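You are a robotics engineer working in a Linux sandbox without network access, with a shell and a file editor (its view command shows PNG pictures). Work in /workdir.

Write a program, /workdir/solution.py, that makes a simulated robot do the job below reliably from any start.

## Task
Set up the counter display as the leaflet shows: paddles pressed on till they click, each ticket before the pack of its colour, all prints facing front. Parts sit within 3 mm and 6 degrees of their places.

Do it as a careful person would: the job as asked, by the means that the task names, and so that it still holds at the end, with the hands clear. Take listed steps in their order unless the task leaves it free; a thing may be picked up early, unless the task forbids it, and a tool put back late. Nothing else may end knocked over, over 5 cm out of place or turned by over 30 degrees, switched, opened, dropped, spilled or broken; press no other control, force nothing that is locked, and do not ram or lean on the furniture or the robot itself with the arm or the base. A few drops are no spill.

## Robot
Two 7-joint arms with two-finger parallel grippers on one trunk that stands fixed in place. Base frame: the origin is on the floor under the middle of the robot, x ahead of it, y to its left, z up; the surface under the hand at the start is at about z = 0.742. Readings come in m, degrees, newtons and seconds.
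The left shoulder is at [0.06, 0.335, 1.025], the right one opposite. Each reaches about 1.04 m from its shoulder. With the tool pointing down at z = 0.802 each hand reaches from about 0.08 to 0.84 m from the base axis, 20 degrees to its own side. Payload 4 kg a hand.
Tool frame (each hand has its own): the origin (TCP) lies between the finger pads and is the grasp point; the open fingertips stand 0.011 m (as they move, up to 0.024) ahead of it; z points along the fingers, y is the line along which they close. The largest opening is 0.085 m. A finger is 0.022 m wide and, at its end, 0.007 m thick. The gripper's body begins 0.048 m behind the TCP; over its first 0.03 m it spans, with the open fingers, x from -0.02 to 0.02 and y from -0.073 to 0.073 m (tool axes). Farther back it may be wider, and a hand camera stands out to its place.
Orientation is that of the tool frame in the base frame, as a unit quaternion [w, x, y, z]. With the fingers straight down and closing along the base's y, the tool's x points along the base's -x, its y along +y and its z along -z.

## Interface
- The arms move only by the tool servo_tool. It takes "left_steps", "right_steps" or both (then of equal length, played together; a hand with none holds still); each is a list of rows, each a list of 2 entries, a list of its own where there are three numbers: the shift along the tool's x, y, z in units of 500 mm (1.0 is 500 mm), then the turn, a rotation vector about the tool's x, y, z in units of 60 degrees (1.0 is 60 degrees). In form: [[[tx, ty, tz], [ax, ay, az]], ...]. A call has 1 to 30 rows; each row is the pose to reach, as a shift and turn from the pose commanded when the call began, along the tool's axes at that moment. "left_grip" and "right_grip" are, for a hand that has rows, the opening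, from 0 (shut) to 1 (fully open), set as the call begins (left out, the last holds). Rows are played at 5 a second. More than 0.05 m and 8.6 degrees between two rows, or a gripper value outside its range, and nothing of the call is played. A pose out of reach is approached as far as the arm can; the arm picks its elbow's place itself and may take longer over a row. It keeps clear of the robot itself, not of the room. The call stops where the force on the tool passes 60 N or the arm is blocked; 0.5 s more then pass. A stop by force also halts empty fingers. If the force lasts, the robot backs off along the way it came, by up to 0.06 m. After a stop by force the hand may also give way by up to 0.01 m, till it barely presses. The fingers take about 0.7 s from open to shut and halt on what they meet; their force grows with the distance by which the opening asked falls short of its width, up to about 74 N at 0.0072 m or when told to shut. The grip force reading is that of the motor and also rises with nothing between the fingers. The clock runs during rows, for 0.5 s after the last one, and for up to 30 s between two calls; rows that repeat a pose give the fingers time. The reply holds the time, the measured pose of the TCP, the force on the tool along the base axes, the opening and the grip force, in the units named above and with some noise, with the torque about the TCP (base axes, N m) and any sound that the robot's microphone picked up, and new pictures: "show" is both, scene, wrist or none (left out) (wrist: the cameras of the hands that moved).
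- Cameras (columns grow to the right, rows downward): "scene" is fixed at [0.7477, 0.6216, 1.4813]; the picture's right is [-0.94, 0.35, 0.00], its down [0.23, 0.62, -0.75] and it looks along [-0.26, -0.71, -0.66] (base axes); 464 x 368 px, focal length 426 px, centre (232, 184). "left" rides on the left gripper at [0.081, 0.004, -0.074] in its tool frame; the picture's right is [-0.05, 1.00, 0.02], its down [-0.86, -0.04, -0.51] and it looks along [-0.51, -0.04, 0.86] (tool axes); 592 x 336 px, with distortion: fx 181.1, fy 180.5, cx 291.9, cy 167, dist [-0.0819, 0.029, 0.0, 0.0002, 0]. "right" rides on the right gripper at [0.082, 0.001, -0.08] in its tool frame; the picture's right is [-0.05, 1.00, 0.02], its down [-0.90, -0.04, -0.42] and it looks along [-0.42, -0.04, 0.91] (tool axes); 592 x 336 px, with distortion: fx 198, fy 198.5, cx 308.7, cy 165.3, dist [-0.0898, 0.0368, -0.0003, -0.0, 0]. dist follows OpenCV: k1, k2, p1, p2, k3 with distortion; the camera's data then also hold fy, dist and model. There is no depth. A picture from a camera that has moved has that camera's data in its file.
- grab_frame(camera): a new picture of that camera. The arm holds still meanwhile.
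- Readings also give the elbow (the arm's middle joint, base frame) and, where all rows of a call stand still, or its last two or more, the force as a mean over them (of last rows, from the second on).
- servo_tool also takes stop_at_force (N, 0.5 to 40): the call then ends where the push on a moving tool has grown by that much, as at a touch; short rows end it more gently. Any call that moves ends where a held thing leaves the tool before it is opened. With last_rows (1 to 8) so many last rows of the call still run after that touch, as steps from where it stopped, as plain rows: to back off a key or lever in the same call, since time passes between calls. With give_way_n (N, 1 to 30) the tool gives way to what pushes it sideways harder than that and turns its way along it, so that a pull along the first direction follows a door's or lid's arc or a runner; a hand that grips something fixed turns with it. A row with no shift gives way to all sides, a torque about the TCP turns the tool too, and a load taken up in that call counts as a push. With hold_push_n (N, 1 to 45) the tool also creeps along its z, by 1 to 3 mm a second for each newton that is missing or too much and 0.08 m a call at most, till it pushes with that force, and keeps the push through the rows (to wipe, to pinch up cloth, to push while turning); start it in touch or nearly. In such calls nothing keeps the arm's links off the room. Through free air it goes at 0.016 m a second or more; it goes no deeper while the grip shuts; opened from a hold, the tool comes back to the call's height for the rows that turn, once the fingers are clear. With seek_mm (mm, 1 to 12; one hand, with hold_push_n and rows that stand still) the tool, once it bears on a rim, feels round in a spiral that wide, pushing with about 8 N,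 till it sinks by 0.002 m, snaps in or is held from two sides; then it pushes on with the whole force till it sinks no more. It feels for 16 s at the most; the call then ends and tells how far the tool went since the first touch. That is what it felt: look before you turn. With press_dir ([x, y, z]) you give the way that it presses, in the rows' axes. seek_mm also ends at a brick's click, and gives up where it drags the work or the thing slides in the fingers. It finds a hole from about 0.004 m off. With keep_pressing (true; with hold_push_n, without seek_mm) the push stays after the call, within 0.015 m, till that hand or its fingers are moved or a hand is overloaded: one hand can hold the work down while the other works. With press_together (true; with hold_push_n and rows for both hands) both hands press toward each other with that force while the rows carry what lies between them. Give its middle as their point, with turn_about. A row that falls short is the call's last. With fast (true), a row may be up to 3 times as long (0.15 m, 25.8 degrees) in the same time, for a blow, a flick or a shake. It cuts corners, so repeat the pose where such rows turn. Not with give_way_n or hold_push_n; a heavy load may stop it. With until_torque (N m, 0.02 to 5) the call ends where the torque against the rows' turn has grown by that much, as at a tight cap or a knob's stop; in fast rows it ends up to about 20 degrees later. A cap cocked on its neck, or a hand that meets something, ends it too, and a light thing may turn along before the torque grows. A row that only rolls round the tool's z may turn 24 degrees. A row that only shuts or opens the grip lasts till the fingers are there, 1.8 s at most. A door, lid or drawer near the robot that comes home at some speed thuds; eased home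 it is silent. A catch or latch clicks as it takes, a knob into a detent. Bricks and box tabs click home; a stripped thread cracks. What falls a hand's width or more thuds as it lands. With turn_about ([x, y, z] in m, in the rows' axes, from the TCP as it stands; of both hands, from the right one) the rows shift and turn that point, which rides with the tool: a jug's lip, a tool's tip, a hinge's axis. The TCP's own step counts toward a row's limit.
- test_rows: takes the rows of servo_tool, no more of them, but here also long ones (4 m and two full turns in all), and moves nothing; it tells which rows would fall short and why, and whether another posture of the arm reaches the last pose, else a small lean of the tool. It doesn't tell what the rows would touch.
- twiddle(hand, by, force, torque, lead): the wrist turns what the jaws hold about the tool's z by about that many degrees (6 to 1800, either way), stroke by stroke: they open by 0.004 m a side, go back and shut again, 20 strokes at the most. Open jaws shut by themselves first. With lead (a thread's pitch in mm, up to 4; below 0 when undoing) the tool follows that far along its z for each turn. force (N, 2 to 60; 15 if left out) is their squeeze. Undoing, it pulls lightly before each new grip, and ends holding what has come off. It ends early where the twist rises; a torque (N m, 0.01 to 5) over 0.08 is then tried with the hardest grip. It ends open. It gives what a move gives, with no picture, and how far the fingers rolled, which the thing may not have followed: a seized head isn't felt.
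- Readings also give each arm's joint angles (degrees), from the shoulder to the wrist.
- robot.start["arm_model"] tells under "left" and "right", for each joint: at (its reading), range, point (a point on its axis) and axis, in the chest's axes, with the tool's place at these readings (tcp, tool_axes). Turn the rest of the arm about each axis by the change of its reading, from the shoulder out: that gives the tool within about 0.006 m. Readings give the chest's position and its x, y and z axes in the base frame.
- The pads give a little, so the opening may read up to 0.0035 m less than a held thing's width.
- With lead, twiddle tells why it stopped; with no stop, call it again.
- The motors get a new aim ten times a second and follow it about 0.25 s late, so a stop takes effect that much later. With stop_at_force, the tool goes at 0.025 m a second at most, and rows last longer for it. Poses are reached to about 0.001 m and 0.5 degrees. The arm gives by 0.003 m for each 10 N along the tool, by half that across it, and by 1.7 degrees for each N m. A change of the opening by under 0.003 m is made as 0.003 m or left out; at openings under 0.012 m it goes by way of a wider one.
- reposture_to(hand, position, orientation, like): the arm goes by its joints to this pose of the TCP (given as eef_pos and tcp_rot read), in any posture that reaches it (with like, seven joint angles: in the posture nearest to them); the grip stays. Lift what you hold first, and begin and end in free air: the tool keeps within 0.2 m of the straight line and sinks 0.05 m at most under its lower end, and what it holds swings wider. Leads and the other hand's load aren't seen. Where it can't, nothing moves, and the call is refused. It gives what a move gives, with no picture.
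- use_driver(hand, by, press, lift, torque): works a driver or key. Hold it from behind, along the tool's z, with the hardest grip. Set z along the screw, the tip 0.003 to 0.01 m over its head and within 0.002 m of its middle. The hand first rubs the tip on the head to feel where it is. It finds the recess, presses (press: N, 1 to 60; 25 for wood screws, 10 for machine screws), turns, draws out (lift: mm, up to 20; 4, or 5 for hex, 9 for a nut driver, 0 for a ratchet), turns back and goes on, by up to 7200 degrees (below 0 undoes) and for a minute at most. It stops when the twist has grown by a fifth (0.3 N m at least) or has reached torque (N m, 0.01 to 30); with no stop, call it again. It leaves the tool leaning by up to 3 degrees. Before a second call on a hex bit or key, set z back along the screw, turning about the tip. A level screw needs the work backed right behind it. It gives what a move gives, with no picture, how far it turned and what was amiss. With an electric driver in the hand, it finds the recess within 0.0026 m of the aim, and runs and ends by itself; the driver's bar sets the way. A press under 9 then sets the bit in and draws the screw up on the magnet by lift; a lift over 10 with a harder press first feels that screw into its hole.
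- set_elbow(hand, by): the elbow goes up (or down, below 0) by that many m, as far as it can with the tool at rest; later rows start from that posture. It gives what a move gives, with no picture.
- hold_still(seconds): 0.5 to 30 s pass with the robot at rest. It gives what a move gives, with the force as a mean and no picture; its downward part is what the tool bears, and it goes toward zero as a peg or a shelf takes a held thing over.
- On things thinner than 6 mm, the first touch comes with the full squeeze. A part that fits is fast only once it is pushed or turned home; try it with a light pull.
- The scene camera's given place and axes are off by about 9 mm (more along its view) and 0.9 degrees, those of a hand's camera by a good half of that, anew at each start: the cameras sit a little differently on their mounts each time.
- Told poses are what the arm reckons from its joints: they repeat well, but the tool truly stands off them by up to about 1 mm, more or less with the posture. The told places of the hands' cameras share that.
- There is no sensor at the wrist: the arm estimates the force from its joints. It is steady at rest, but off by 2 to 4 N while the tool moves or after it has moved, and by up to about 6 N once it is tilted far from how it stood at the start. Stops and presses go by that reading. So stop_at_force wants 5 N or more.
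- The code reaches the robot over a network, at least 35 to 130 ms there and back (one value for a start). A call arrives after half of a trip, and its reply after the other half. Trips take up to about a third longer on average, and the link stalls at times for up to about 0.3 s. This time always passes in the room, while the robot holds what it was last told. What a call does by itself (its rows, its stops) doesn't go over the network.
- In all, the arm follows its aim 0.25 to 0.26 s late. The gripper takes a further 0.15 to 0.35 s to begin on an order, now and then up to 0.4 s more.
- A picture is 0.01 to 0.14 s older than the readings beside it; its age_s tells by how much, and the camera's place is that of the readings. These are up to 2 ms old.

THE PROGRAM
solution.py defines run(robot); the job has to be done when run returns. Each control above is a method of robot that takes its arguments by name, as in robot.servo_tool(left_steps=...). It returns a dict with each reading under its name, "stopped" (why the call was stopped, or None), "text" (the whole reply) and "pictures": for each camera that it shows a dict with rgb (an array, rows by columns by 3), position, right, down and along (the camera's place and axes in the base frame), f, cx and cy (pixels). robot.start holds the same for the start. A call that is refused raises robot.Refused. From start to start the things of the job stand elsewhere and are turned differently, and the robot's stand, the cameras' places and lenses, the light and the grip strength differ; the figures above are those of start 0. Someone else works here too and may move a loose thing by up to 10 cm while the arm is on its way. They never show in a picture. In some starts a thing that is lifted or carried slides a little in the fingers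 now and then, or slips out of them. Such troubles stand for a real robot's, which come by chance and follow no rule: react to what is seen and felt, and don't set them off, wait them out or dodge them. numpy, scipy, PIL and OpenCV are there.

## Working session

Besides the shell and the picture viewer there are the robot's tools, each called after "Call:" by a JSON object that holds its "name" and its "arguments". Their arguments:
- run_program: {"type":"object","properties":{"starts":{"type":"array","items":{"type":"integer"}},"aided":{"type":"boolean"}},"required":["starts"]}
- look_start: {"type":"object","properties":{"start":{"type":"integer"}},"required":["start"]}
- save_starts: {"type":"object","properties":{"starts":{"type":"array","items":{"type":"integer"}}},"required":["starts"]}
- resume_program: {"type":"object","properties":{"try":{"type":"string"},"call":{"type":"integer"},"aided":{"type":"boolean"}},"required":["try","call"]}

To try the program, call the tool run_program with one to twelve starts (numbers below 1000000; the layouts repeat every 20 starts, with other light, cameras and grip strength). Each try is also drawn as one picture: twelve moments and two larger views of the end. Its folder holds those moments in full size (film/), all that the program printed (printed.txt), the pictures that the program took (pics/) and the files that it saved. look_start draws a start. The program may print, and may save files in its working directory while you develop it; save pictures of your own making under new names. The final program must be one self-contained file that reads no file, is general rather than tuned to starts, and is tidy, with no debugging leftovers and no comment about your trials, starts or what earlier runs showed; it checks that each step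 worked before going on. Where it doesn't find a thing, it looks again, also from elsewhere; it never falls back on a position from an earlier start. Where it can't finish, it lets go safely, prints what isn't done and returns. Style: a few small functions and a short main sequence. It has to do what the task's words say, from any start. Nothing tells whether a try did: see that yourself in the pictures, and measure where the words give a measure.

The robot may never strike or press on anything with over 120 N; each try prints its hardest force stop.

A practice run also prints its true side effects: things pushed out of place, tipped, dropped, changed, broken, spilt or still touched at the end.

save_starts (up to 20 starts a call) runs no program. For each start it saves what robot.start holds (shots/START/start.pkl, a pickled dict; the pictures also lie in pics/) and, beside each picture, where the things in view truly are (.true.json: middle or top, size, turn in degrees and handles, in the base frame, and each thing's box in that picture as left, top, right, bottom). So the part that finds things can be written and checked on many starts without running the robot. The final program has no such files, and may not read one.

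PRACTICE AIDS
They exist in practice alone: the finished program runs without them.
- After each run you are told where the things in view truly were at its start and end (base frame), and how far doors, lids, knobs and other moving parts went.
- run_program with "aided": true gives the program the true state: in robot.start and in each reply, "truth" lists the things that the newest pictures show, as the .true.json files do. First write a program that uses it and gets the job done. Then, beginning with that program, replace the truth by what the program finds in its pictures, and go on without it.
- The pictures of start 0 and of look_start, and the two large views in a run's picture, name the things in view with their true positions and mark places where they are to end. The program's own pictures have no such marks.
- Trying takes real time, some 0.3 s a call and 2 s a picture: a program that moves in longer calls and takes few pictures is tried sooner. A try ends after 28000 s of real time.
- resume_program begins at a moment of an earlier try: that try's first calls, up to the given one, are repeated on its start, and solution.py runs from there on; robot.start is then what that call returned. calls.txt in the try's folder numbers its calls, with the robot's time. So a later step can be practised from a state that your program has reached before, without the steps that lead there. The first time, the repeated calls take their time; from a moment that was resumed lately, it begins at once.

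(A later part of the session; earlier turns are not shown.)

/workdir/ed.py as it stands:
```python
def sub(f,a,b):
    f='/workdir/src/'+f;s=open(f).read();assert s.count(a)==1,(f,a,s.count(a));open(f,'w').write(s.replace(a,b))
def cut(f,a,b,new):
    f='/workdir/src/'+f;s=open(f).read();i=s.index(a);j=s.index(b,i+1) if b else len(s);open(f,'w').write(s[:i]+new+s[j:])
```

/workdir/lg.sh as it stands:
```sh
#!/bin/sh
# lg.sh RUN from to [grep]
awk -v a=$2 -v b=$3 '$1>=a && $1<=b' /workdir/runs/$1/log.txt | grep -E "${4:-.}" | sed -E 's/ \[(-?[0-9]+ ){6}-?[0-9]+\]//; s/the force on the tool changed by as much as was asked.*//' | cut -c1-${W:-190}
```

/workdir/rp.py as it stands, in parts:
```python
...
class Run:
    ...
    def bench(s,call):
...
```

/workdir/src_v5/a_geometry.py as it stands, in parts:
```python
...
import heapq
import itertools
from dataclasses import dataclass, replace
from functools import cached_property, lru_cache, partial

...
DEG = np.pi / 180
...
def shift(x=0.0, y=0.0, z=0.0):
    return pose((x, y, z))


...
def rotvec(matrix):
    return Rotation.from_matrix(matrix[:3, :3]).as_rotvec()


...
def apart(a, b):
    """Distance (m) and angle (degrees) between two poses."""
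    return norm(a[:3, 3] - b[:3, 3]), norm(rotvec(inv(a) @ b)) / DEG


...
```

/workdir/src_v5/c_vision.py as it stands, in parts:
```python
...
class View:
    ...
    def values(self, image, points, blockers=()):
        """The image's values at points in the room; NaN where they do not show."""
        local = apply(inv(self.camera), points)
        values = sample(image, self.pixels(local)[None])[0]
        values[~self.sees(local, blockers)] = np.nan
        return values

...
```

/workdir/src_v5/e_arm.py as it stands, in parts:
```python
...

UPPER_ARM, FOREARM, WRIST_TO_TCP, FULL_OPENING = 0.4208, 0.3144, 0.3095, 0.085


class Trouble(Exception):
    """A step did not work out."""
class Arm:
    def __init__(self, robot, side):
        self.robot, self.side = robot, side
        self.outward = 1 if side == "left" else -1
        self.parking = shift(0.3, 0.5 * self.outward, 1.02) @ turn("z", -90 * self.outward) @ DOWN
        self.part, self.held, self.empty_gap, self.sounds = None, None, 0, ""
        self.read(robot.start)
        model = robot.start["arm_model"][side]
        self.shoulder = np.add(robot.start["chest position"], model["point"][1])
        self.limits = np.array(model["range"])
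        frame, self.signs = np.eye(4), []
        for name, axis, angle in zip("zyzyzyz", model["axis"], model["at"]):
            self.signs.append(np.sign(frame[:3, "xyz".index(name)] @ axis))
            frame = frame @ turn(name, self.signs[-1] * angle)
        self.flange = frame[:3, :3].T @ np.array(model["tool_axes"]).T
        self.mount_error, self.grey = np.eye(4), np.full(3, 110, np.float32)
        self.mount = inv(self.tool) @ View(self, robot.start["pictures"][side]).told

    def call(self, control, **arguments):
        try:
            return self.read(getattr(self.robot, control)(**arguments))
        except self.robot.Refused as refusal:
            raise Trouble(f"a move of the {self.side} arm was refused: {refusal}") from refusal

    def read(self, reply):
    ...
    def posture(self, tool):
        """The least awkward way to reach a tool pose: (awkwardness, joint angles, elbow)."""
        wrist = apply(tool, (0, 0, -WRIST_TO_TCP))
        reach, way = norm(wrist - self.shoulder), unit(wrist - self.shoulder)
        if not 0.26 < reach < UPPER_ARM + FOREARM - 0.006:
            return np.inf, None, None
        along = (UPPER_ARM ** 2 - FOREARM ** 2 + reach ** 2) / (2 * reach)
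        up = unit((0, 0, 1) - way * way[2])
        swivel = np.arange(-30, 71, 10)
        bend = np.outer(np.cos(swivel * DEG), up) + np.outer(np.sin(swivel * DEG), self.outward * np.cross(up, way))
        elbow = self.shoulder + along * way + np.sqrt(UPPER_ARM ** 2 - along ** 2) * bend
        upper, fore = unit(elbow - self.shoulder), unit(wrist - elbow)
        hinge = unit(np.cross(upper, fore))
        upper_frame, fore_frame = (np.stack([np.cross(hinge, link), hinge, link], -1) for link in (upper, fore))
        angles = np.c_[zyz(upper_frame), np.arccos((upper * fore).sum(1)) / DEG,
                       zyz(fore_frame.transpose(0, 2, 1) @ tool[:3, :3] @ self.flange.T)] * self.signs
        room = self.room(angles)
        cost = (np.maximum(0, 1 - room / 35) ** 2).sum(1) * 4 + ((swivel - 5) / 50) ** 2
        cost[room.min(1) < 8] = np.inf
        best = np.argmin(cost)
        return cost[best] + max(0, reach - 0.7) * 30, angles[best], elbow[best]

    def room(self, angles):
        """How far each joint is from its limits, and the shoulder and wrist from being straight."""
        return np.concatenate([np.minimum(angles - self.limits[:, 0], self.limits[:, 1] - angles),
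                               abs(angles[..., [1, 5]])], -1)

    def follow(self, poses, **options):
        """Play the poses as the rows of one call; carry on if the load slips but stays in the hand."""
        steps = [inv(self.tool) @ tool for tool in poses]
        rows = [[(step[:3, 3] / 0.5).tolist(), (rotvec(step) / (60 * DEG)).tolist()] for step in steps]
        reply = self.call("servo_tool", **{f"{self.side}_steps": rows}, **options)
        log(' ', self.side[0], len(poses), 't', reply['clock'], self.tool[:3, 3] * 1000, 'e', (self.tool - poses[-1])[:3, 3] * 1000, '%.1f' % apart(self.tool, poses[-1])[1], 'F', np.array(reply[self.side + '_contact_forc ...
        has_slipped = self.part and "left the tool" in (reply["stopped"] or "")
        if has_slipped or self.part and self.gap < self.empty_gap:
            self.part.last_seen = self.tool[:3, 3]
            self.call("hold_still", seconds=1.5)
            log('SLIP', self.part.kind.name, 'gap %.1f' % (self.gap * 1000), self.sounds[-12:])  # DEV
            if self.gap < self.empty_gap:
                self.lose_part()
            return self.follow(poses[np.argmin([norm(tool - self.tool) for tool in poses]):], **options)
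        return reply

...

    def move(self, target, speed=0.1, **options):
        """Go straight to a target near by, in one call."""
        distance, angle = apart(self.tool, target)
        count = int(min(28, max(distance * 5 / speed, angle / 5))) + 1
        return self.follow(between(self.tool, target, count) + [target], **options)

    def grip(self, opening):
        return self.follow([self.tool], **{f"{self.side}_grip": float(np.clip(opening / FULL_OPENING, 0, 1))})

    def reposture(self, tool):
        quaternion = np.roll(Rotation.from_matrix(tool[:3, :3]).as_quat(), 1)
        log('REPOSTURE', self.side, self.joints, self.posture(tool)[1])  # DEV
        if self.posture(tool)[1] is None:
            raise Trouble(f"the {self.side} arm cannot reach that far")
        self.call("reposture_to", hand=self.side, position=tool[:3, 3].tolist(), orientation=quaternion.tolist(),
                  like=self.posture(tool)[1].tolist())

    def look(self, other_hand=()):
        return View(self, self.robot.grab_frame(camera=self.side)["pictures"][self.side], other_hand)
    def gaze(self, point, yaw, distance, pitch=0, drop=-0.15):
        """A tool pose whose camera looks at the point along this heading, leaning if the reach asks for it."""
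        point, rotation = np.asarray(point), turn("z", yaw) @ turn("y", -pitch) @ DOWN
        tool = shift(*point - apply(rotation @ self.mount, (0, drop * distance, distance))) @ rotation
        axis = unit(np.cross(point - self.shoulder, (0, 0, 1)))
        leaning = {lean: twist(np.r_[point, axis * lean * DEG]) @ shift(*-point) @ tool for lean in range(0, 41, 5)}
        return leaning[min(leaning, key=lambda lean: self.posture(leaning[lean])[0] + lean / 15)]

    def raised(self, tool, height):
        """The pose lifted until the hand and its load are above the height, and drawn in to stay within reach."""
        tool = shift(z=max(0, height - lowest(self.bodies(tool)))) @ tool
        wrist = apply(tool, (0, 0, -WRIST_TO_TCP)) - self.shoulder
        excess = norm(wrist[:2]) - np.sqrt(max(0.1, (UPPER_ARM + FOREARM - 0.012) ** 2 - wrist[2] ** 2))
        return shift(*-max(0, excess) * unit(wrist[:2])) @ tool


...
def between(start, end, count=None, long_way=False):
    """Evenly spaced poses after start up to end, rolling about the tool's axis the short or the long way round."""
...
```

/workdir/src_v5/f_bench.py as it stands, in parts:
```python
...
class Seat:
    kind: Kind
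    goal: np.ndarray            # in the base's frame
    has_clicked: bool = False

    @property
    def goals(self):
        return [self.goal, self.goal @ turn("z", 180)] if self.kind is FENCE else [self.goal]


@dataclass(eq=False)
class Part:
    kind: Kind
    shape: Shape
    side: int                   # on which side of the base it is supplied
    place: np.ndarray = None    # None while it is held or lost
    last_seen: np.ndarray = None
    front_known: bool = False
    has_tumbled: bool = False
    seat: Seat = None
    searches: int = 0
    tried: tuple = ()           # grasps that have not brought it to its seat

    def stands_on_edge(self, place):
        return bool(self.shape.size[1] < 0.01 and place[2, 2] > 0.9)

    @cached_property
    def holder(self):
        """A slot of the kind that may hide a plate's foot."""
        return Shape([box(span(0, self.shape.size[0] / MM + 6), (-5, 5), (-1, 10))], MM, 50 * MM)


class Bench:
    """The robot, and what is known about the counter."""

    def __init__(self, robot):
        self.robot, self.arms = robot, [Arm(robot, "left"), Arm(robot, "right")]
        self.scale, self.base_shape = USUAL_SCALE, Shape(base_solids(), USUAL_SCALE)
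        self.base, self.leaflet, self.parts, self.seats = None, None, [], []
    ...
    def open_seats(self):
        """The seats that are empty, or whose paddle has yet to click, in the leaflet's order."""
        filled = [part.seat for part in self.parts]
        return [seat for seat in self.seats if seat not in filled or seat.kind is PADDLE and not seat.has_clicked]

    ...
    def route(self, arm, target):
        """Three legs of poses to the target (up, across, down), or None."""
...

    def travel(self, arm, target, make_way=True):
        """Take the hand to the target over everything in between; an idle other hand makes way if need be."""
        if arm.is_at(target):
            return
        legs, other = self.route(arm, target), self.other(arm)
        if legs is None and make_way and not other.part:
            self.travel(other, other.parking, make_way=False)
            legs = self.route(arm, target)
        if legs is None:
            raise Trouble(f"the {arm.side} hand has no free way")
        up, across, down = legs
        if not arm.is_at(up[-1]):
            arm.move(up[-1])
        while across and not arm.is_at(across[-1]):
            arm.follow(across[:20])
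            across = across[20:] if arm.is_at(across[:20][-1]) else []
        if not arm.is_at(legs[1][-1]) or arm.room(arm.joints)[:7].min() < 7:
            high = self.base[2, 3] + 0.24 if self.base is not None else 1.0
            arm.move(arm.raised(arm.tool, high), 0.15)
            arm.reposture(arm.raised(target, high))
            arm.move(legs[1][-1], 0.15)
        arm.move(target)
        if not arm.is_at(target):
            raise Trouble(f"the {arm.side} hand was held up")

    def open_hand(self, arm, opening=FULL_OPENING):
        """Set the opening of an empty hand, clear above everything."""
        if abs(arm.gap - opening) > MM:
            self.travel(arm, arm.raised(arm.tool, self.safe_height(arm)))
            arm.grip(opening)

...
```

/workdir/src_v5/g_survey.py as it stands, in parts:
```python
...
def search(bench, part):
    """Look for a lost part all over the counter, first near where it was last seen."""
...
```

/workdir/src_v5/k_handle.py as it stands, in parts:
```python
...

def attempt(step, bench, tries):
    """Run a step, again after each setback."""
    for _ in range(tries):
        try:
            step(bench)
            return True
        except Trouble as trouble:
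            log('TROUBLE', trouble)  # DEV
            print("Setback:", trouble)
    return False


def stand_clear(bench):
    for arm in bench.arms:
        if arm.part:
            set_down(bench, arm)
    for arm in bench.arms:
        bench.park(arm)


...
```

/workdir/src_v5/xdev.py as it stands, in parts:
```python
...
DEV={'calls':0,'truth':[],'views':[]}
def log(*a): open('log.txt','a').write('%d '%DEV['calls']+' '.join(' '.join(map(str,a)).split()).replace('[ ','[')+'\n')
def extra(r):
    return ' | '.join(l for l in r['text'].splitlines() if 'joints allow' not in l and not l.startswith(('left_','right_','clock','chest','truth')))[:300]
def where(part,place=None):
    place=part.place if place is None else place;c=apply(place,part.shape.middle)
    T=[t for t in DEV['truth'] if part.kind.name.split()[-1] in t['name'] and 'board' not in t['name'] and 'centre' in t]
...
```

```bash
cd /workdir && cat > /tmp/e1.py <<'E'
from ed import *
# arm
sub('e_arm.py','shift(0.3, 0.5 * self.outward, 1.02)','shift(0.43, 0.64 * self.outward, 1.02)')
sub('e_arm.py','''        if not 0.26 < reach < UPPER_ARM + FOREARM - 0.006:
''','''        if wrist[0] < TRUNK_FRONT or not 0.26 < reach < UPPER_ARM + FOREARM - 0.006:
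''')
sub('e_arm.py','''UPPER_ARM, FOREARM, WRIST_TO_TCP, FULL_OPENING = 0.4208, 0.3144, 0.3095, 0.085
''','''UPPER_ARM, FOREARM, WRIST_TO_TCP, FULL_OPENING = 0.4208, 0.3144, 0.3095, 0.085
TRUNK_FRONT = 0.16
''')
sub('e_arm.py','''        return cost[best] + max(0, reach - 0.7) * 30, angles[best], elbow[best]
''','''        stretch, cramp = max(0, reach - 0.7), max(0, 0.35 - reach * norm(way[:2]))
        return cost[best] + 30 * stretch + 15 * cramp, angles[best], elbow[best]
''')
cut('e_arm.py','    def follow(self','    def move(self','''    @property
    def is_bent_back(self):
        """Whether the shoulder has swung over, which leaves its first joint little room."""
        return bool(self.joints[1] < -15)

    def follow(self, poses, **options):
        """Play the poses as the rows of one call; carry on if the load slips but stays in the hand."""
        steps = [inv(self.tool) @ tool for tool in between(self.tool, poses[0])[:-1] + poses]
        rows = [[(step[:3, 3] / 0.5).tolist(), (rotvec(step) / (60 * DEG)).tolist()] for step in steps]
        reply = self.call("servo_tool", **{f"{self.side}_steps": rows}, **options)
        log(' ', self.side[0], len(poses), 't', reply['clock'], self.tool[:3, 3] * 1000, 'e', (self.tool - poses[-1])[:3, 3] * 1000, '%.1f' % apart(self.tool, poses[-1])[1], 'F', np.array(reply[self.side + '_contact_force']), 'gap %.1f' % (self.gap * 1000), reply[self.side + '_grip_force'], self.joints.round().astype(int), extra(reply))  # DEV
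        if "left the tool" in (reply["stopped"] or "") or self.part and self.gap < self.empty_gap:
            self.feel_for_part()
            self.follow(poses[np.argmin([norm(tool - self.tool) for tool in poses]):], **options)

    def feel_for_part(self):
        """Let the fingers settle, and tell by their opening whether the part is still between them."""
        if self.part:
            self.part.last_seen = self.tool[:3, 3]
            self.call("hold_still", seconds=1.5)
            log('SLIP', self.part.kind.name, 'gap %.1f' % (self.gap * 1000), self.sounds[-12:])  # DEV
            if self.gap < self.empty_gap:
                self.lose_part()

    def lose_part(self):
        part, self.part = self.part, None
        raise Trouble(f"the {part.kind.name} is not in the hand")

    def is_at(self, tool, slack=1):
        distance, angle = apart(self.tool, tool)
        return distance < 0.004 * slack and angle < 2 * slack

''')
cut('e_arm.py','    def move(self','    def reposture(self','''    def move(self, target, speed=0.1, **options):
        """Go straight to a target near by, in one call."""
        distance, angle = apart(self.tool, target)
        count = int(min(26, max(distance * 5 / speed, angle / 5))) + 1
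        self.follow(between(self.tool, target, count) + [target], **options)

    def reach(self, target, speed=0.1):
        """Move to a target that has to be reached."""
        for _ in range(2):
            self.move(target, speed)
            if self.is_at(target):
                return
        raise Trouble(f"the {self.side} hand was held up")

    def grip(self, opening):
        self.follow([self.tool], **{f"{self.side}_grip": float(np.clip(opening / FULL_OPENING, 0, 1))})

''')
sub('e_arm.py','for lean in range(0, 41, 5)}','for lean in range(-20, 41, 5)}')
sub('e_arm.py','[0] + lean / 15)]','[0] + abs(lean) / 15)]')
# bench
cut('f_bench.py','    def travel(self','    def open_hand(self','''    def swing(self, arm, target):
        """Take the hand by its joints, into an easy posture, to high above the target."""
        high = self.base[2, 3] + 0.24 if self.base is not None else 1.0
        arm.move(arm.raised(arm.tool, high), 0.15)
        arm.reposture(arm.raised(target, high))

    def travel(self, arm, target, make_way=True):
        """Take the hand to the target over everything in between; an idle other hand makes way if need be."""
        if arm.is_bent_back and not arm.part:
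            self.swing(arm, arm.parking)
        if arm.is_at(target):
            return
        legs, other = self.route(arm, target), self.other(arm)
        if legs is None and make_way and not other.part:
            self.travel(other, other.parking, make_way=False)
            legs = self.route(arm, target)
        if legs is None:
            raise Trouble(f"the {arm.side} hand has no free way")
        up, across, _ = legs
        if not arm.is_at(up[-1]):
            arm.move(up[-1])
        for first in range(0, len(across), 20):
            if not arm.is_at(across[-1]) and arm.is_at((up[-1:] + across)[first], slack=3):
                arm.follow(across[first:first + 20])
        if not arm.is_at(across[-1], slack=3) or arm.room(arm.joints)[:7].min() < 7:
            for tool in [arm.parking] * arm.is_bent_back + [target]:
                self.swing(arm, tool)
            arm.move(across[-1], 0.15)
        arm.reach(target)

''')
# attempts
cut('k_handle.py','def attempt(','def stand_clear','''def attempt(step, bench, tries):
    """Run a step, again after each setback; give up after so many setbacks at the same seat."""
    setbacks = Counter()
    while max(setbacks.values(), default=0) < tries:
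        try:
            step(bench)
            return True
        except Trouble as trouble:
            log('TROUBLE', trouble)  # DEV
            print("Setback:", trouble)
            setbacks[len(bench.open_seats())] += 1
    return False


''')
sub('a_geometry.py','import itertools\n','import itertools\nfrom collections import Counter\n')
E
PYTHONPATH=/workdir python /tmp/e1.py; awk '$1>=415 && $1<=560' runs/016_start105/log.txt | grep -E "PLAN|held|TROUBLE|DOWN|off|found|SLIP|stopp|reach" | cut -c1-210 | sed -E 's/ F \[[^]]*\]//' | head -40; grep -E "PLAN green pack|held|DOWN|^[0-9]+ off" runs/016_start105/log.txt | awk '$1>540 && $1<640' | cut -c1-200 | head -40
```

```text
419 held 0.11 like 0.00 slid [-0.3 1.5] 0.5 at [505.6 -47.5 859.7] -152
419 TROUBLE the green pack is not in the hand
440 found green pack 0.83 sure False at [458.8 19. 770. ] -55
450 ==== PLAN green pack -9.7 | r ('z', (29.0, 0, 39.0), 165, 0) [30.2 9.8 37.1] [85.] | l ('y', (0, 0, 64), -15, 180) [-6.3 0. 84.5] [58.]
472 held 0.23 like 1.00 slid [0.4 -2.4] 0.8 at [456. 41.8 894.6] -148
475 held 0.22 like 1.00 slid [0.7 -0.6] -0.4 at [455.8 40.9 895.1] -149
482 r 12 t 859.2 [348.5 -378. 1006.7] e [48.5 122. -13.3] 26.9 gap 84.7 0.1 [-55 81 -138 107 50 118 175] right hand out of reach, approached as far as the arm can: row 9 (row 9: joint 6, 7 at i
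495 held 0.13 like 0.01 slid [2.4 5.5] -0.2 at [501. -49.7 855.9] -152
495 TROUBLE the green pack is not in the hand
516 found green pack 0.88 sure True at [388.3 12.5 763.1] -121
516 ==== PLAN green pack -11.3 | r ('z', (29.0, 0, 39.0), 165, 180) [28.9 5. 37.1] [85.] | l ('y', (0, 0, 64), -15, 0) [-6.3 0. 84.5] [58.]
533 held 0.21 like 1.00 slid [0.2 17.7] -0.3 at [453.6 56.9 882.2] -162
536 held 0.33 like 1.00 slid [-0.3 0.4] -22.1 at [439.3 61.1 877.4] -143
546 l 7 t 983.6 [498.5 -20.5 931.5] e [-12.4 24.8 -0.2] 8.6 gap 37.6 3.5 [175 -64 100 71 43 82 -93] left hand out of reach, approached as far as the arm can: row 6 (row 6: joint 1 at its end (1
547 l 6 t 985.2 [497.6 -18.4 968.6] e [-0.9 2.1 -102.1] 0.3 gap 37.6 4.2 [175 -65 91 68 48 89 -96] left hand out of reach, approached as far as the arm can: row 2 (row 2: joint 1 at its end (1
547 TROUBLE a move of the left arm was refused: it found no way there; nothing moved
574 ==== PLAN green pack 2.0 | r ('y', (0, 0, 64), 0, 180) [-0. 0. 82.3] [58. 58.]
592 held 0.80 like 1.00 slid [1. -1.4] 0.2 at [504.6 -47.7 861.2] -153
593 off 28.7
595 held 0.79 like 1.00 slid [-0.8 1.7] 0.4 at [505.2 -49.4 832.8] -152
596 off 1.6
599 held 0.70 like 1.00 slid [0.6 -2. ] -1.4 at [505.8 -47.8 779. ] -151
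599 DOWN [-0.6 -0.2 -0.4] [1.2 0.9 0.9]
621 held 0.75 like 1.00 slid [1. -1.1] -0.3 at [440.1 -85.9 865.2] -152
622 off 29.3
624 held 0.70 like 1.00 slid [-1. 1.] 0.4 at [439.9 -88. 835.7] -152
625 off 1.2
628 held 0.71 like 1.00 slid [0.1 -1.5] 0.3 at [440.6 -86.8 783.2] -152
628 DOWN [-0.8 -0.4 0.5] [1.1 0.6 0.7]
```

```bash
cd /workdir && W=220 ./lg.sh 016_start105 402 419 | sed -E 's/ e \[[^]]*\]//'; for s in 100 101 102 103 104 105 106 107 108 109 110 111; do grep -A12 -E "PLAN .* pack" runs/016_start$s/log.txt | grep -E "^[0-9]+ [lr] 1 t" | awk -v s=$s '{for(i=1;i<=NF;i++) if($i=="gap" && $(i+2)>0.35) printf "%s/%s ", $(i+1), $(i+2)} END{print " <- " s}'; done
```

```text
402 base 0.69 0.8
402 register r 0.71 [0.4 0.6 -0.1] [0.1 -0.1 -0. ]
402 register l 0.79 [-1.3 -0.3 -0.2] [-0. 0.1 0. ]
402 VERIFY 0.79 1.00 [-0.3 -1.3 0.5] [-0.4 0.4 0.6] at [567.9 -3.9 781.2] -152
402 prints [75.7 10.1]
402 ==== PLAN green pack 1.3 | r ('y', (0, 0, 64), 0, 0) [-0. 0. 82.3] [58. 58.]
403 l 12 t 711.6 [298.9 499.8 1019.1] 0.3 F [0.4 -1.4 1.5] gap 85.0 0.2
404 l 2 t 712.5 [300.9 500.1 1020.8] 0.2 F [0.5 -0.6 0.6] gap 85.0 0.0
405 r 1 t 713.7 [566.9 -3.8 878.9] 0.2 F [3.3 0.9 1.5] gap 58.5 0.1
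406 r 10 t 716.5 [461.3 -316.2 876.1] 0.2 F [2.6 -0.4 -0.3] gap 58.5 0.1
407 r 2 t 717.5 [462.6 -316. 875.7] 0.3 F [3.1 1.1 1.3] gap 58.5 0.0
408 pregrasp 0.90 [0.5 0.3 -0.4] [-0.1 0. 0.6] at [462.9 -316.7 775.5] -75
409 r 2 t 718.6 [463. -316.7 861.2] 0.3 F [-0.1 0. 4.4] gap 58.5 0.1
410 r 10 t 721.2 [462.5 -316.5 820.9] 0.2 F [2.1 0.2 1.9] gap 58.9 0.0
411 r 1 t 722.6 [462.5 -316.5 820.9] 0.0 F [2. 0. 2.] gap 38.0 1.4
412 r 5 t 724.2 [462.5 -316.7 850.4] 0.0 F [2.2 -2.6 0.2] gap 37.6 1.1
413 r 5 t 725.9 [461.9 -317. 930. ] 0.2 F [3.5 -1.5 1.4] gap 37.6 1.1
414 r 10 t 729.2 [505.7 -49.1 929.9] 0.2 F [3.7 -0.8 -0.2] gap 37.6 0.4
415 r 3 t 730.5 [505.2 -48.3 906.4] 0.2 F [1. 0.5 0.6] gap 37.6 0.5
415 watch 3.60 [-42.6 -224.5 91. ]
416 l 12 t 734.1 [469.4 55.1 879.1] 0.3 F [0.9 -3.3 2.2] gap 85.0 0.1
417 l 2 t 735.1 [471.1 55.2 880.7] 0.2 F [0.8 -4.4 1.5] gap 85.0 0.1
419 base 0.61 1.1
419 register r 0.69 [0.3 1. 0.3] [-0. -0. 0.]
419 register l 0.63 [-1.2 -0.1 -0.1] [-0.1 0.1 -0. ]
419 held 0.11 like 0.00 slid [-0.3 1.5] 0.5 at [505.6 -47.5 859.7] -152
419 TROUBLE the green pack is not in the hand
19.2/4.1 38.0/7.2 45.6/3.9  <- 100
18.8/4.3 37.2/2.6 44.4/1.7  <- 101
38.4/2.0 46.4/2.4  <- 102
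37.6/2.6 45.2/1.1  <- 103
38.7/4.6 46.7/4.8  <- 104
18.6/7.9 38.0/1.4 73.7/1.9 73.7/2.5 37.6/1.9 45.2/3.1  <- 105
37.7/5.4 45.2/3.8  <- 106
36.8/3.5  <- 107
19.9/6.9 59.5/0.4 39.6/6.6 47.5/1.6  <- 108
36.8/1.7  <- 109
37.2/6.5 44.8/4.0  <- 110
36.4/2.4 43.9/1.6  <- 111
```

```bash
cd /workdir && ls runs/016_start105 runs/011_start*/ | head -30; cat > /tmp/g.py <<'E'
import re,sys
sys.path.insert(0,'/workdir')
D={'orange':20,'green':40,'blue':48}
for s in range(100,112):
    L=open(f'/workdir/runs/016_start{s}/log.txt').read().splitlines()
    sc=[0.96*(1+float(l.split('] slack')[0].split()[-1])/1000) for l in L if ' calibrated ' in l][0]
    for i,l in enumerate(L):
        m=re.search(r"PLAN (\w+) pack \S+ \| (\w) \('y'",l)
        if m:
            j=next(k for k in range(i,len(L)) if 'pregrasp' in L[k])
            out=[]
            for k in range(j+3,j+9):
                g=re.search(r'^\d+ %s .*gap (\S+) (\S+)'%m[2],L[k])
                if g: out.append('%s/%s'%(g[1],g[2]))
            mx=max(float(g[1]) for g in (re.search(r'^\d+ %s .*gap \S+ (\S+)'%m[2],x) for x in L) if g)
            print(s,m[1][0],m[2],'max %.0f'%mx,'w %.2f asked %.2f'%(D[m[1]]*sc,D[m[1]]*sc-1),*out)
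E
python /tmp/g.py
```

```text
runs/011_start2/:
calls.txt
film
film.png
log.txt
pics
printed.txt
solution.py

runs/011_start5/:
calls.txt
film
film.png
log.txt
pics
printed.txt
solution.py

runs/011_start9/:
calls.txt
film
film.png
log.txt
pics
printed.txt
solution.py

runs/016_start105:
calls.txt
film
100 o r max 75 w 19.08 asked 18.08 19.2/4.1 19.2/3.6 19.2/3.8 19.2/3.2 19.2/3.5 19.2/3.8
100 g r max 75 w 38.16 asked 37.16 38.0/7.2 38.0/6.5 38.0/6.6 38.0/7.1 38.0/7.4
100 b r max 75 w 45.79 asked 44.79 45.6/3.9 45.6/4.9 45.6/4.4 45.6/4.1 45.6/3.5
101 o r max 40 w 18.52 asked 17.52 18.8/4.3 18.8/4.5 18.8/4.3 18.4/4.9 18.4/4.3 18.4/4.8
101 g r max 40 w 37.04 asked 36.04 37.2/2.6 37.2/1.9 37.2/2.5 37.2/2.7 37.2/2.7
101 b r max 40 w 44.45 asked 43.45 44.4/1.7 44.4/1.8 44.4/1.8 44.4/1.6 44.4/1.7 44.4/1.8
102 o r max 49 w 19.31 asked 18.31 19.2/5.0 19.2/4.9 19.2/4.9 19.2/5.1 19.2/4.7
102 g r max 49 w 38.63 asked 37.63 38.4/2.0 38.4/2.1 38.4/1.9 38.4/1.9 38.4/1.7
102 b r max 49 w 46.35 asked 45.35 46.4/2.4 46.4/3.0 46.4/2.1 46.4/2.5 46.4/2.6
103 o r max 25 w 18.81 asked 17.81 18.8/1.9 18.8/1.7 18.8/1.4 18.8/2.0 18.8/1.8
103 g r max 25 w 37.62 asked 36.62 37.6/2.6 37.6/2.1 37.6/2.3 37.6/2.0 37.6/2.5
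103 b r max 25 w 45.15 asked 44.15 45.2/1.1 45.2/1.2 45.2/0.7 45.2/0.7 45.2/1.0 45.2/1.9
104 o r max 81 w 19.59 asked 18.59 19.5/8.4 19.5/8.6 19.5/8.0 19.5/7.8 19.5/8.3
104 g r max 81 w 39.17 asked 38.17 38.7/4.6 38.7/5.4 38.7/4.9 38.7/5.1 38.7/4.4
104 b r max 81 w 47.01 asked 46.01 46.7/4.8 46.7/4.5 46.7/4.3 46.7/4.6 46.7/4.1 46.7/4.8
105 o r max 90 w 19.02 asked 18.02 18.6/7.9 18.6/8.1 18.6/7.6 18.6/8.1 18.6/8.3
105 g r max 90 w 38.05 asked 37.05 38.0/1.4 37.6/1.1 37.6/1.1 37.6/0.4 37.6/0.5
105 g r max 90 w 38.05 asked 37.05 37.6/1.9 37.6/2.2 37.6/2.3 37.6/2.3 37.6/2.1
105 b r max 90 w 45.66 asked 44.66 45.2/3.1 45.2/2.4 45.2/2.6 45.2/2.6 45.2/2.6
106 o r max 74 w 18.82 asked 17.82 18.7/3.6 18.7/3.1 18.7/3.1 18.7/2.8 18.7/3.2
106 g r max 74 w 37.63 asked 36.63 37.7/5.4 37.7/4.9 37.7/5.3 37.7/5.7 37.7/5.4
106 b r max 74 w 45.16 asked 44.16 45.2/3.8 45.2/3.7 45.2/3.8 45.2/3.5 45.2/3.7 45.2/3.7
107 o r max 64 w 18.49 asked 17.49 18.4/6.7 18.4/7.0 18.4/6.6 18.4/7.2 18.4/6.7
107 g r max 64 w 36.98 asked 35.98 36.8/3.5 36.8/3.3 36.8/3.2 36.8/3.1 36.8/2.8
107 b r max 64 w 44.38 asked 43.38 44.5/2.2 44.5/2.4 44.5/1.8 44.5/2.4 44.5/2.3
108 o r max 91 w 19.92 asked 18.92 19.9/6.9 19.9/6.4 19.9/6.0 19.9/5.4 19.9/6.5
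108 g r max 91 w 39.83 asked 38.83 39.6/6.6 39.6/6.6 39.6/6.0 39.6/6.8 39.6/6.3
108 b r max 91 w 47.80 asked 46.80 47.5/1.6 47.5/1.2 47.5/2.2 47.5/1.8 47.5/1.2
109 o r max 26 w 18.47 asked 17.47 18.4/3.5 18.4/3.1 18.4/3.2 18.4/3.3 18.4/2.7 18.4/3.5
109 g r max 26 w 36.93 asked 35.93 36.8/1.7 36.8/1.4 36.8/1.5 36.8/1.4 36.8/1.4
109 b r max 26 w 44.32 asked 43.32 44.4/0.6 44.4/0.9 44.4/0.7 44.4/1.1 44.4/1.0 44.4/0.9
110 g r max 70 w 37.23 asked 36.23 37.2/6.5 37.2/6.3 37.2/6.6 37.2/6.6 37.2/5.9 37.2/6.1
110 b r max 70 w 44.68 asked 43.68 44.8/4.0 44.8/3.3 44.8/3.0 44.8/4.4 44.8/3.2
111 o r max 86 w 18.52 asked 17.52 18.5/9.3 18.5/9.6 18.5/9.0 18.5/9.2 18.5/9.2
111 g r max 86 w 37.05 asked 36.05 36.4/2.4 36.4/1.4 36.4/2.1 36.4/1.5 36.4/2.1
111 b r max 86 w 44.46 asked 43.46 43.9/1.6 43.9/2.1 43.9/1.2 43.9/1.4 43.9/1.5
```

```bash
cd /workdir && for d in runs/011_start* runs/012_start*; do echo $d; ls $d | tr '\n' ' '; done | head -20; head -c 2500 runs/011_start5/printed.txt
```

```text
runs/011_start2
calls.txt film film.png log.txt pics printed.txt solution.py runs/011_start5
calls.txt film film.png log.txt pics printed.txt solution.py runs/011_start9
calls.txt film film.png log.txt pics printed.txt solution.py runs/012_start0
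calls.txt film film.png log.txt pics printed.txt solution.py runs/012_start5
calls.txt film film.png log.txt pics printed.txt solution.py runs/012_start9
calls.txt film film.png log.txt pics printed.txt solution.py 
```

```bash
cd /workdir && tail -45 runs/011_start5/solution.py | head -50; for s in 2 5 9; do echo == $s; grep -v -E "^[0-9]* *[lr] [0-9]+ t|found|base view|calibr|leaflet" runs/011_start$s/log.txt | tail -22 | cut -c1-260; done
```

```text
    return 'TRUE-this %s yaw %.0f tilt %s'%((t['centre']-c)*1000,(t['yaw']+90*(part.kind is DIVIDER)-heading(place)+180)%360-180,t['tilt'])
class Spy:
    def __init__(s,r): s.r=r;s.start=r.start;s.Refused=r.Refused
    def __getattr__(s,n):
        def f(**k):
            r=getattr(s.r,n)(**k);DEV['calls']+=1
            if n=='grab_frame' and r.get('truth'): DEV['truth']=r['truth']
            return r
        return f
def hook(bench):
    bench.robot=Spy(bench.robot);DEV['bench']=bench
    for a in bench.arms: a.robot=bench.robot
    ol=Arm.look
    def look(s,*k):
        v=ol(s,*k);b=bench
        with open('views.pkl','ab') as f: pickle.dump(dict(call=DEV['calls'],side=s.side,lens={k:x for k,x in v.lens.items() if k!='rgb'},base=b.base,scale=b.scale,leaflet=b.leaflet,parts=[(p.kind.name,p.place,p.seat,p.last_seen) for p in b.parts],arms={a.side:dict(tool=a.tool,aim=a.aim,gap=a.gap,elbow=a.elbow,joints=a.joints,mount=a.mount,mount_error=a.mount_error,grey=a.grey,held=a.held,part=a.part and b.parts.index(a.part)) for a in b.arms},truth=DEV['truth']),f)
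        return v
    Arm.look=look

def run(robot):
    b=Bench(robot);hook(b);T=[]
    for a in b.arms: b.park(a)
    T=b.robot.grab_frame(camera='scene')['truth']
    def at(arm,t,axis,depth):
        w=t['size'][axis];top=t['foot_top_z'][1]
        tool=min((shift(*t['centre'][:2],top-depth+fingertip(w))@turn('z',t['yaw']+90*(axis==0)+f)@DOWN for f in(0,180)),key=lambda x:arm.posture(x)[0])
        arm.grip(w+.016);b.travel(arm,tool);return w
    def one(arm,w,spare,sq):
        t0=arm.grip(w+spare*MM)['clock'];g0=arm.gap;r=arm.grip(w-sq*MM);a=(arm.gap,arm.grip_force);r2=arm.read(b.robot.hold_still(seconds=1.0))
        h=str(r.get('heard',''))+str(r2.get('heard',''))
        log('G sq %.1f: %.1fs %.1f/%.0f>%.1f/%.0f %s'%(sq,r['clock']-t0,(w-a[0])*1000,a[1],(w-arm.gap)*1000,arm.grip_force,h));return h
    sc=[t['size'][0]/240 for t in T if t['name']=='front fence'][0]
    arm=b.arms[1]
    for name,d in(('tea light pack',40),('night bulb pack',48),('cell pack',20)):
        t=[t for t in T if t['name']==name]
        if not t: continue
        at(arm,t[0],1,.024);w=d*sc;log('G',name,'%.1f'%(w*1000))
        for sq in (0,.3,.6,2.4,2.8,3.2,3.6,4,4.5,5,6,8):
            if 'crack' in one(arm,w,5,sq): break
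        arm.grip(w+.016);arm.move(shift(z=.08)@arm.tool)
    b.park(arm);arm=b.arms[0]
    t=[t for t in T if t['name']=='paddle' and t['tilt']==0][0];at(arm,t,0,.044);w=30*sc
    for spare in(5,16):
        log('G paddle spare',spare)
        for sq in (0,.3,.6,.9,1.2,1.5,1.8,2.1,2.4,2.8,3.2,4,8): one(arm,w,spare,sq)
== 2
157 G sq 1.5: 1.0s 0.2/15>0.2/16
160 G sq 1.8: 1.4s 0.2/16>0.2/16
163 G sq 2.1: 1.4s 0.2/16>0.2/16
166 G sq 2.4: 1.2s 0.2/16>0.2/16
169 G sq 2.8: 1.2s 0.2/20>0.2/19
172 G sq 3.2: 1.4s 0.2/19>0.2/19
175 G sq 4.0: 1.2s 0.2/29>0.2/29
178 G sq 8.0: 1.3s 0.2/53>0.2/53
178 G paddle spare 16
181 G sq 0.0: 1.2s 0.2/1>0.2/1
184 G sq 0.3: 1.2s 0.2/0>0.2/1
187 G sq 0.6: 1.2s 0.2/0>0.2/0
190 G sq 0.9: 1.2s 0.2/4>0.2/3
193 G sq 1.2: 1.1s 0.2/5>0.2/5
196 G sq 1.5: 1.4s 0.2/16>0.2/16
199 G sq 1.8: 1.4s 0.2/16>0.2/16
202 G sq 2.1: 1.2s 0.2/15>0.2/16
205 G sq 2.4: 1.2s 0.2/16>0.2/16
208 G sq 2.8: 1.4s 0.2/16>0.2/16
211 G sq 3.2: 1.4s 0.2/19>0.2/19
214 G sq 4.0: 1.4s 0.2/30>0.2/29
217 G sq 8.0: 2.0s 0.2/53>0.2/53
== 5
120 G sq 1.5: 1.4s 0.1/20>0.1/20
123 G sq 1.8: 1.3s 0.1/20>0.1/20
126 G sq 2.1: 1.4s 0.1/20>0.1/19
129 G sq 2.4: 1.1s 0.1/15>0.1/15
132 G sq 2.8: 1.4s 0.1/20>0.1/21
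135 G sq 3.2: 1.2s 0.1/27>0.1/28
138 G sq 4.0: 1.3s -0.2/35>-0.2/35
141 G sq 8.0: 1.9s -0.2/69>-0.2/69
141 G paddle spare 16
144 G sq 0.0: 1.2s -0.2/3>-0.2/2
147 G sq 0.3: 1.1s -0.2/1>-0.2/1
150 G sq 0.6: 1.2s -0.2/4>-0.2/4
153 G sq 0.9: 1.1s -0.2/6>-0.2/6
156 G sq 1.2: 1.1s -0.2/7>-0.2/6
159 G sq 1.5: 1.4s -0.2/18>-0.2/18
162 G sq 1.8: 1.5s -0.2/18>-0.2/18
165 G sq 2.1: 1.4s -0.2/19>-0.2/19
168 G sq 2.4: 1.2s -0.2/15>-0.2/15
171 G sq 2.8: 1.1s -0.2/20>-0.2/20
174 G sq 3.2: 1.2s 0.1/25>0.1/26
177 G sq 4.0: 1.3s 0.1/34>0.1/34
180 G sq 8.0: 2.0s 0.1/70>0.1/69
== 9
157 G sq 1.5: 5.6s 0.2/2>0.2/2
160 G sq 1.8: 5.6s 0.2/4>0.2/4
163 G sq 2.1: 5.5s 0.2/4>0.2/4
166 G sq 2.4: 1.0s 0.2/4>0.2/4
169 G sq 2.8: 5.6s 0.2/4>0.2/4
172 G sq 3.2: 1.1s 0.2/6>0.2/6
175 G sq 4.0: 1.8s 0.2/20>0.2/20
178 G sq 8.0: 1.9s 0.2/20>0.2/20
178 G paddle spare 16
181 G sq 0.0: 1.2s -0.3/0>-0.3/0
184 G sq 0.3: 1.2s 0.2/1>0.2/1
187 G sq 0.6: 1.1s 0.2/0>0.2/0
190 G sq 0.9: 1.2s 0.2/2>0.2/1
193 G sq 1.2: 1.2s 0.2/2>0.2/2
196 G sq 1.5: 5.5s 0.2/2>0.2/2
199 G sq 1.8: 5.6s 0.2/4>0.2/3
202 G sq 2.1: 5.6s 0.2/4>0.2/4
205 G sq 2.4: 5.5s 0.2/4>0.2/4
208 G sq 2.8: 5.6s 0.2/6>0.2/6
211 G sq 3.2: 5.5s 0.2/6>0.2/6
214 G sq 4.0: 1.8s 0.2/20>0.2/20
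217 G sq 8.0: 1.8s 0.2/20>0.2/20
```

```bash
cd /workdir && for d in runs/011_start{2,5,9} runs/012_start*; do echo == $d; grep -E "^[0-9]+ G" $d/log.txt | sed '/paddle/,$d' | cut -d' ' -f3- | sed 's/^sq //' | tr '\n' ';' | cut -c1-1300; echo; done
```

```text
== runs/011_start2
tea light pack 38.7;0.0: 1.0s -0.5/0>-0.5/0;0.3: 1.0s 0.3/1>0.3/1;0.6: 1.0s 0.3/1>0.3/0;2.4: 1.4s 0.7/13>0.7/13;2.8: 1.2s 0.7/15>0.7/15;3.2: 1.2s 0.7/17>0.7/18;3.6: 1.6s 0.7/23>0.7/23;4.0: 1.4s 0.7/24>0.7/25;4.5: 1.2s 0.7/28>0.7/28;5.0: 1.4s 0.7/32>0.7/32;6.0: 2.1s 0.7/32>0.7/32;8.0: 1.8s 1.5/50>1.5/50;night bulb pack 46.4;0.0: 1.0s 0.0/0>0.0/0;0.3: 1.3s 0.0/0>0.0/0;0.6: 1.2s 0.0/0>0.0/0;2.4: 1.4s 0.8/12>0.8/12;2.8: 1.0s 0.8/20>0.8/12;3.2: 1.2s 0.8/15>0.8/14;3.6: 1.2s 0.8/18>0.8/18;4.0: 1.2s 0.8/21>0.8/20;4.5: 1.4s 1.2/24>1.2/25;5.0: 1.7s 1.2/27>1.2/27;6.0: 1.7s 1.2/30>1.2/30;8.0: 2.1s 2.4/47>2.0/34;cell pack 19.3;0.0: 1.2s 0.1/0>0.1/1;0.3: 1.2s 0.1/0>0.1/0;0.6: 1.2s 0.1/4>0.1/4;2.4: 1.4s 0.1/15>0.1/16;2.8: 1.3s 0.1/19>0.1/20;3.2: 1.2s 0.1/20>0.1/20;3.6: 1.2s 0.1/25>0.1/26;4.0: 1.4s 0.1/30>0.1/30;4.5: 1.2s 0.1/31>0.1/31;5.0: 1.2s 0.1/35>0.1/35;6.0: 1.4s 0.1/48>0.1/48;8.0: 1.8s 0.1/54>0.1/54;

== runs/011_start5
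tea light pack 38.0;0.0: 1.1s -0.3/0>-0.3/0;0.3: 1.2s -0.3/0>-0.3/0;0.6: 1.0s 0.4/3>0.4/3;2.4: 1.1s 0.7/9>0.7/9;2.8: 1.2s 1.0/11>1.0/11;3.2: 1.2s 1.7/12>1.7/11;3.6: 1.9s 3.7/1>3.7/1 crack;night bulb pack 45.6;0.0: 1.2s 0.1/1>0.1/1;0.3: 1.1s 0.1/0>0.1/1;0.6: 1.2s 0.1/0>0.1/1;2.4: 2.0s 2.4/0>2.4/0 crack;cell pack 19.0;0.0: 1.2s -0.1/0>-0.1/0;0.3: 1.2s -0.1/4>-0.1/3;0.6: 1.1s -0.1/1>-0.1/1;2.4: 1.4s 0.2/19>0.2/19;2.8: 1.1s 0.2/20>0.2/20;3.2: 1.0s 0.2/26>0.2/26;3.6: 1.2s 0.2/27>0.2/27;4.0: 1.1s 0.2/33>0.2/33;4.5: 1.4s 0.2/34>0.2/34;5.0: 1.2s 0.2/41>0.2/41;6.0: 1.1s 0.2/54>0.2/55;8.0: 1.4s 0.2/50>0.2/49;

== runs/011_start9
tea light pack 37.0;0.0: 5.6s -7.9/0>-7.9/0;0.3: 5.5s -6.9/1>-6.9/0;0.6: 5.6s -6.7/0>-6.7/0;2.4: 5.6s -4.3/1>-4.3/0;2.8: 5.6s -3.1/0>-3.1/1;3.2: 5.6s -2.6/0>-2.1/0;3.6: 5.6s -1.9/0>-1.9/0;4.0: 5.6s -0.2/0>-0.2/0;4.5: 5.5s 0.3/0>0.3/0;5.0: 1.4s 1.5/0>1.5/0;6.0: 1.4s 2.7/0>2.7/0;8.0: 2.2s 4.1/0>4.1/0;night bulb pack 44.4;0.0: 1.2s -0.5/0>-0.5/0;0.3: 1.4s 0.0/1>0.0/1;0.6: 1.1s 0.0/0>0.0/0;2.4: 1.4s 0.5/5>0.5/5;2.8: 1.1s 0.5/6>0.5/6;3.2: 1.3s 0.5/7>0.5/7;3.6: 1.2s 0.5/9>0.5/9;4.0: 1.2s 0.7/10>0.7/9;4.5: 1.4s 0.7/10>0.7/11;5.0: 1.3s 0.7/13>0.7/13;6.0: 2.0s 0.7/13>0.7/13;8.0: 1.8s 1.2/20>1.2/20;cell pack 18.5;0.0: 1.1s -0.2/0>-0.2/0;0.3: 1.2s -0.2/2>-0.2/2;0.6: 1.1s 0.0/2>0.0/1;2.4: 5.6s 0.0/4>0.0/4;2.8: 1.1s 0.0/6>0.0/6;3.2: 5.5s 0.0/6>0.0/7;3.6: 5.6s 0.0/6>0.0/6;4.0: 1.5s 0.0/21>0.0/21;4.5: 1.6s 0.0/21>0.0/20;5.0: 1.7s 0.0/21>0.0/21;6.0: 1.7s 0.0/20>0.0/21;8.0: 1.2s 0.0/14>0.0/14;

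== runs/012_start0
tea light pack 38.2;0.6: 0.6/2.0>3 up12;0.9: 0.3/2.3>1 up12;1.2: 0.6/4.2>5 up12;1.5: 0.6/6.3>6 up11;1.8: 0.6/6.5>7;2.1: 1.0/7.1>7;2.4: 2.2/0.1>0 crack;night bulb pack 45.8;0.6: 0.2/1.9>2 up12;0.9: 0.2/1.1>0 up11;1.2: 0.7/3.1>3 up11;1.5: 1.9/7.8>8 up11;1.8: 0.9/0.9>1;2.1: 1.4/3.2>3;2.4: 1.9/5.0>5;2.8: 1.9/6.0>6;3.2: 1.9/6.9>7;3.6: -6.6/0.0>1 crack;cell pack 19.1;0.6: -0.1/6.5>6 up11;0.9: -0.1/6.9>7 up11;1.2: -0.1/7.0>7 up11;1.5: -0.1/19.3>20 up12;1.8: -0.1/19.7>20;2.1: -0.1/19.3>19;2.4: -0.1/15.0>15;2.8: -0.1/20.9>21;3.2: -0.1/26.6>27;3.6: -0.1/27.8>28;4.0: -0.1/28.1>28;5.0: -0.1/35.9>36;6.0: -0.1/44.2>44;

== runs/012_start5
tea light pack 38.0;0.6: 0.0/2.8>2 up11;0.9: 0.0/1.0>1 up11;1.2: 0.4/3.7>3 up12;1.5: 0.4/5.4>5 up11;1.8: 0.7/6.3>6;2.1: 1.7/0.2>0 crack;night bulb pack 45.6;0.6: 0.1/0.9>1 up12;0.9: 0.4/3.1>3 up12;1.2: 0.4/1.9>1 up13;1.5: 0.7/3.7>4 up12;1.8: 0.7/4.8>5;2.1: 0.7/6.2>6;2.4: 0.7/6.7>6;2.8: 1.7/10.5>11;3.2: 1.7/8.6>9;3.6: 2.0/0.1>0 crack;cell pack 19.0;0.6: -0.1/2.8>3 up12;0.9: 0.2/5.6>6 up12;1.2: 0.2/6.7>8 up11;1.5: 0.2/18.8>19 up12;1.8: 0.2/19.0>19;2.1: 0.2/18.9>18;2.4: 0.2/15.1>15;2.8: 0.2/19.2>20;3.2: 0.2/25.5>26;3.6: 0.2/27.2>32;4.0: 0.2/33.1>33;5.0: 0.2/41.4>40;6.0: 0.2/55.1>55;

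== runs/012_start9
tea light pack 37.0;0.6: -0.2/1.9>1 up11;0.9: 0.3/1.5>2 up12;1.2: 0.3/2.4>2 up12;1.5: 0.3/2.8>3 up12;1.8: 0.3/5.1>6;2.1: 0.3/5.7>6;2.4: 0.3/5.9>6;2.8: 0.5/7.3>7;3.2: 0.5/8.0>7;3.6: 0.5/9.7>9;4.0: 0.5/11.2>11;5.0: 0.5/13.2>13;6.0: 0.5/15.6>16;night bulb pack 44.4;0.6: 0.0/1.1>1 up11;0.9: 0.5/1.3>2 up12;1.2: 0.5/1.5>2 up13;1.5: 0.5/1.7>2 up11;1.8: 0.5/3.9>4;2.1: 0.5/4.9>5;2.4: 0.5/5.0>5;2.8: 0.5/6.2>6;3.2: 0.7/6.8>7;3.6: 0.7/8.4>8;4.0: 0.7/9.7>9;5.0: 0.7/12.0>12;6.0: 0.7/13.0>13;cell pack 18.5;0.6: 0.0/1.2>1 up12;0.9: 0.0/1.9>1 up11;1.2: 0.0/2.5>2 up12;1.5: 0.0/2.7>2 up12;1.8: 0.0/3.9>4;2.1: 0.0/3.8>4;2.4: 0.0/4.6>4;2.8: 0.0/5.8>6;3.2: 0.0/5.8>6;3.6: 0.0/20.7>21;4.0: 0.0/21.1>21;5.0: 0.0/20.5>20;6.0: 0.0/20.6>21;
```

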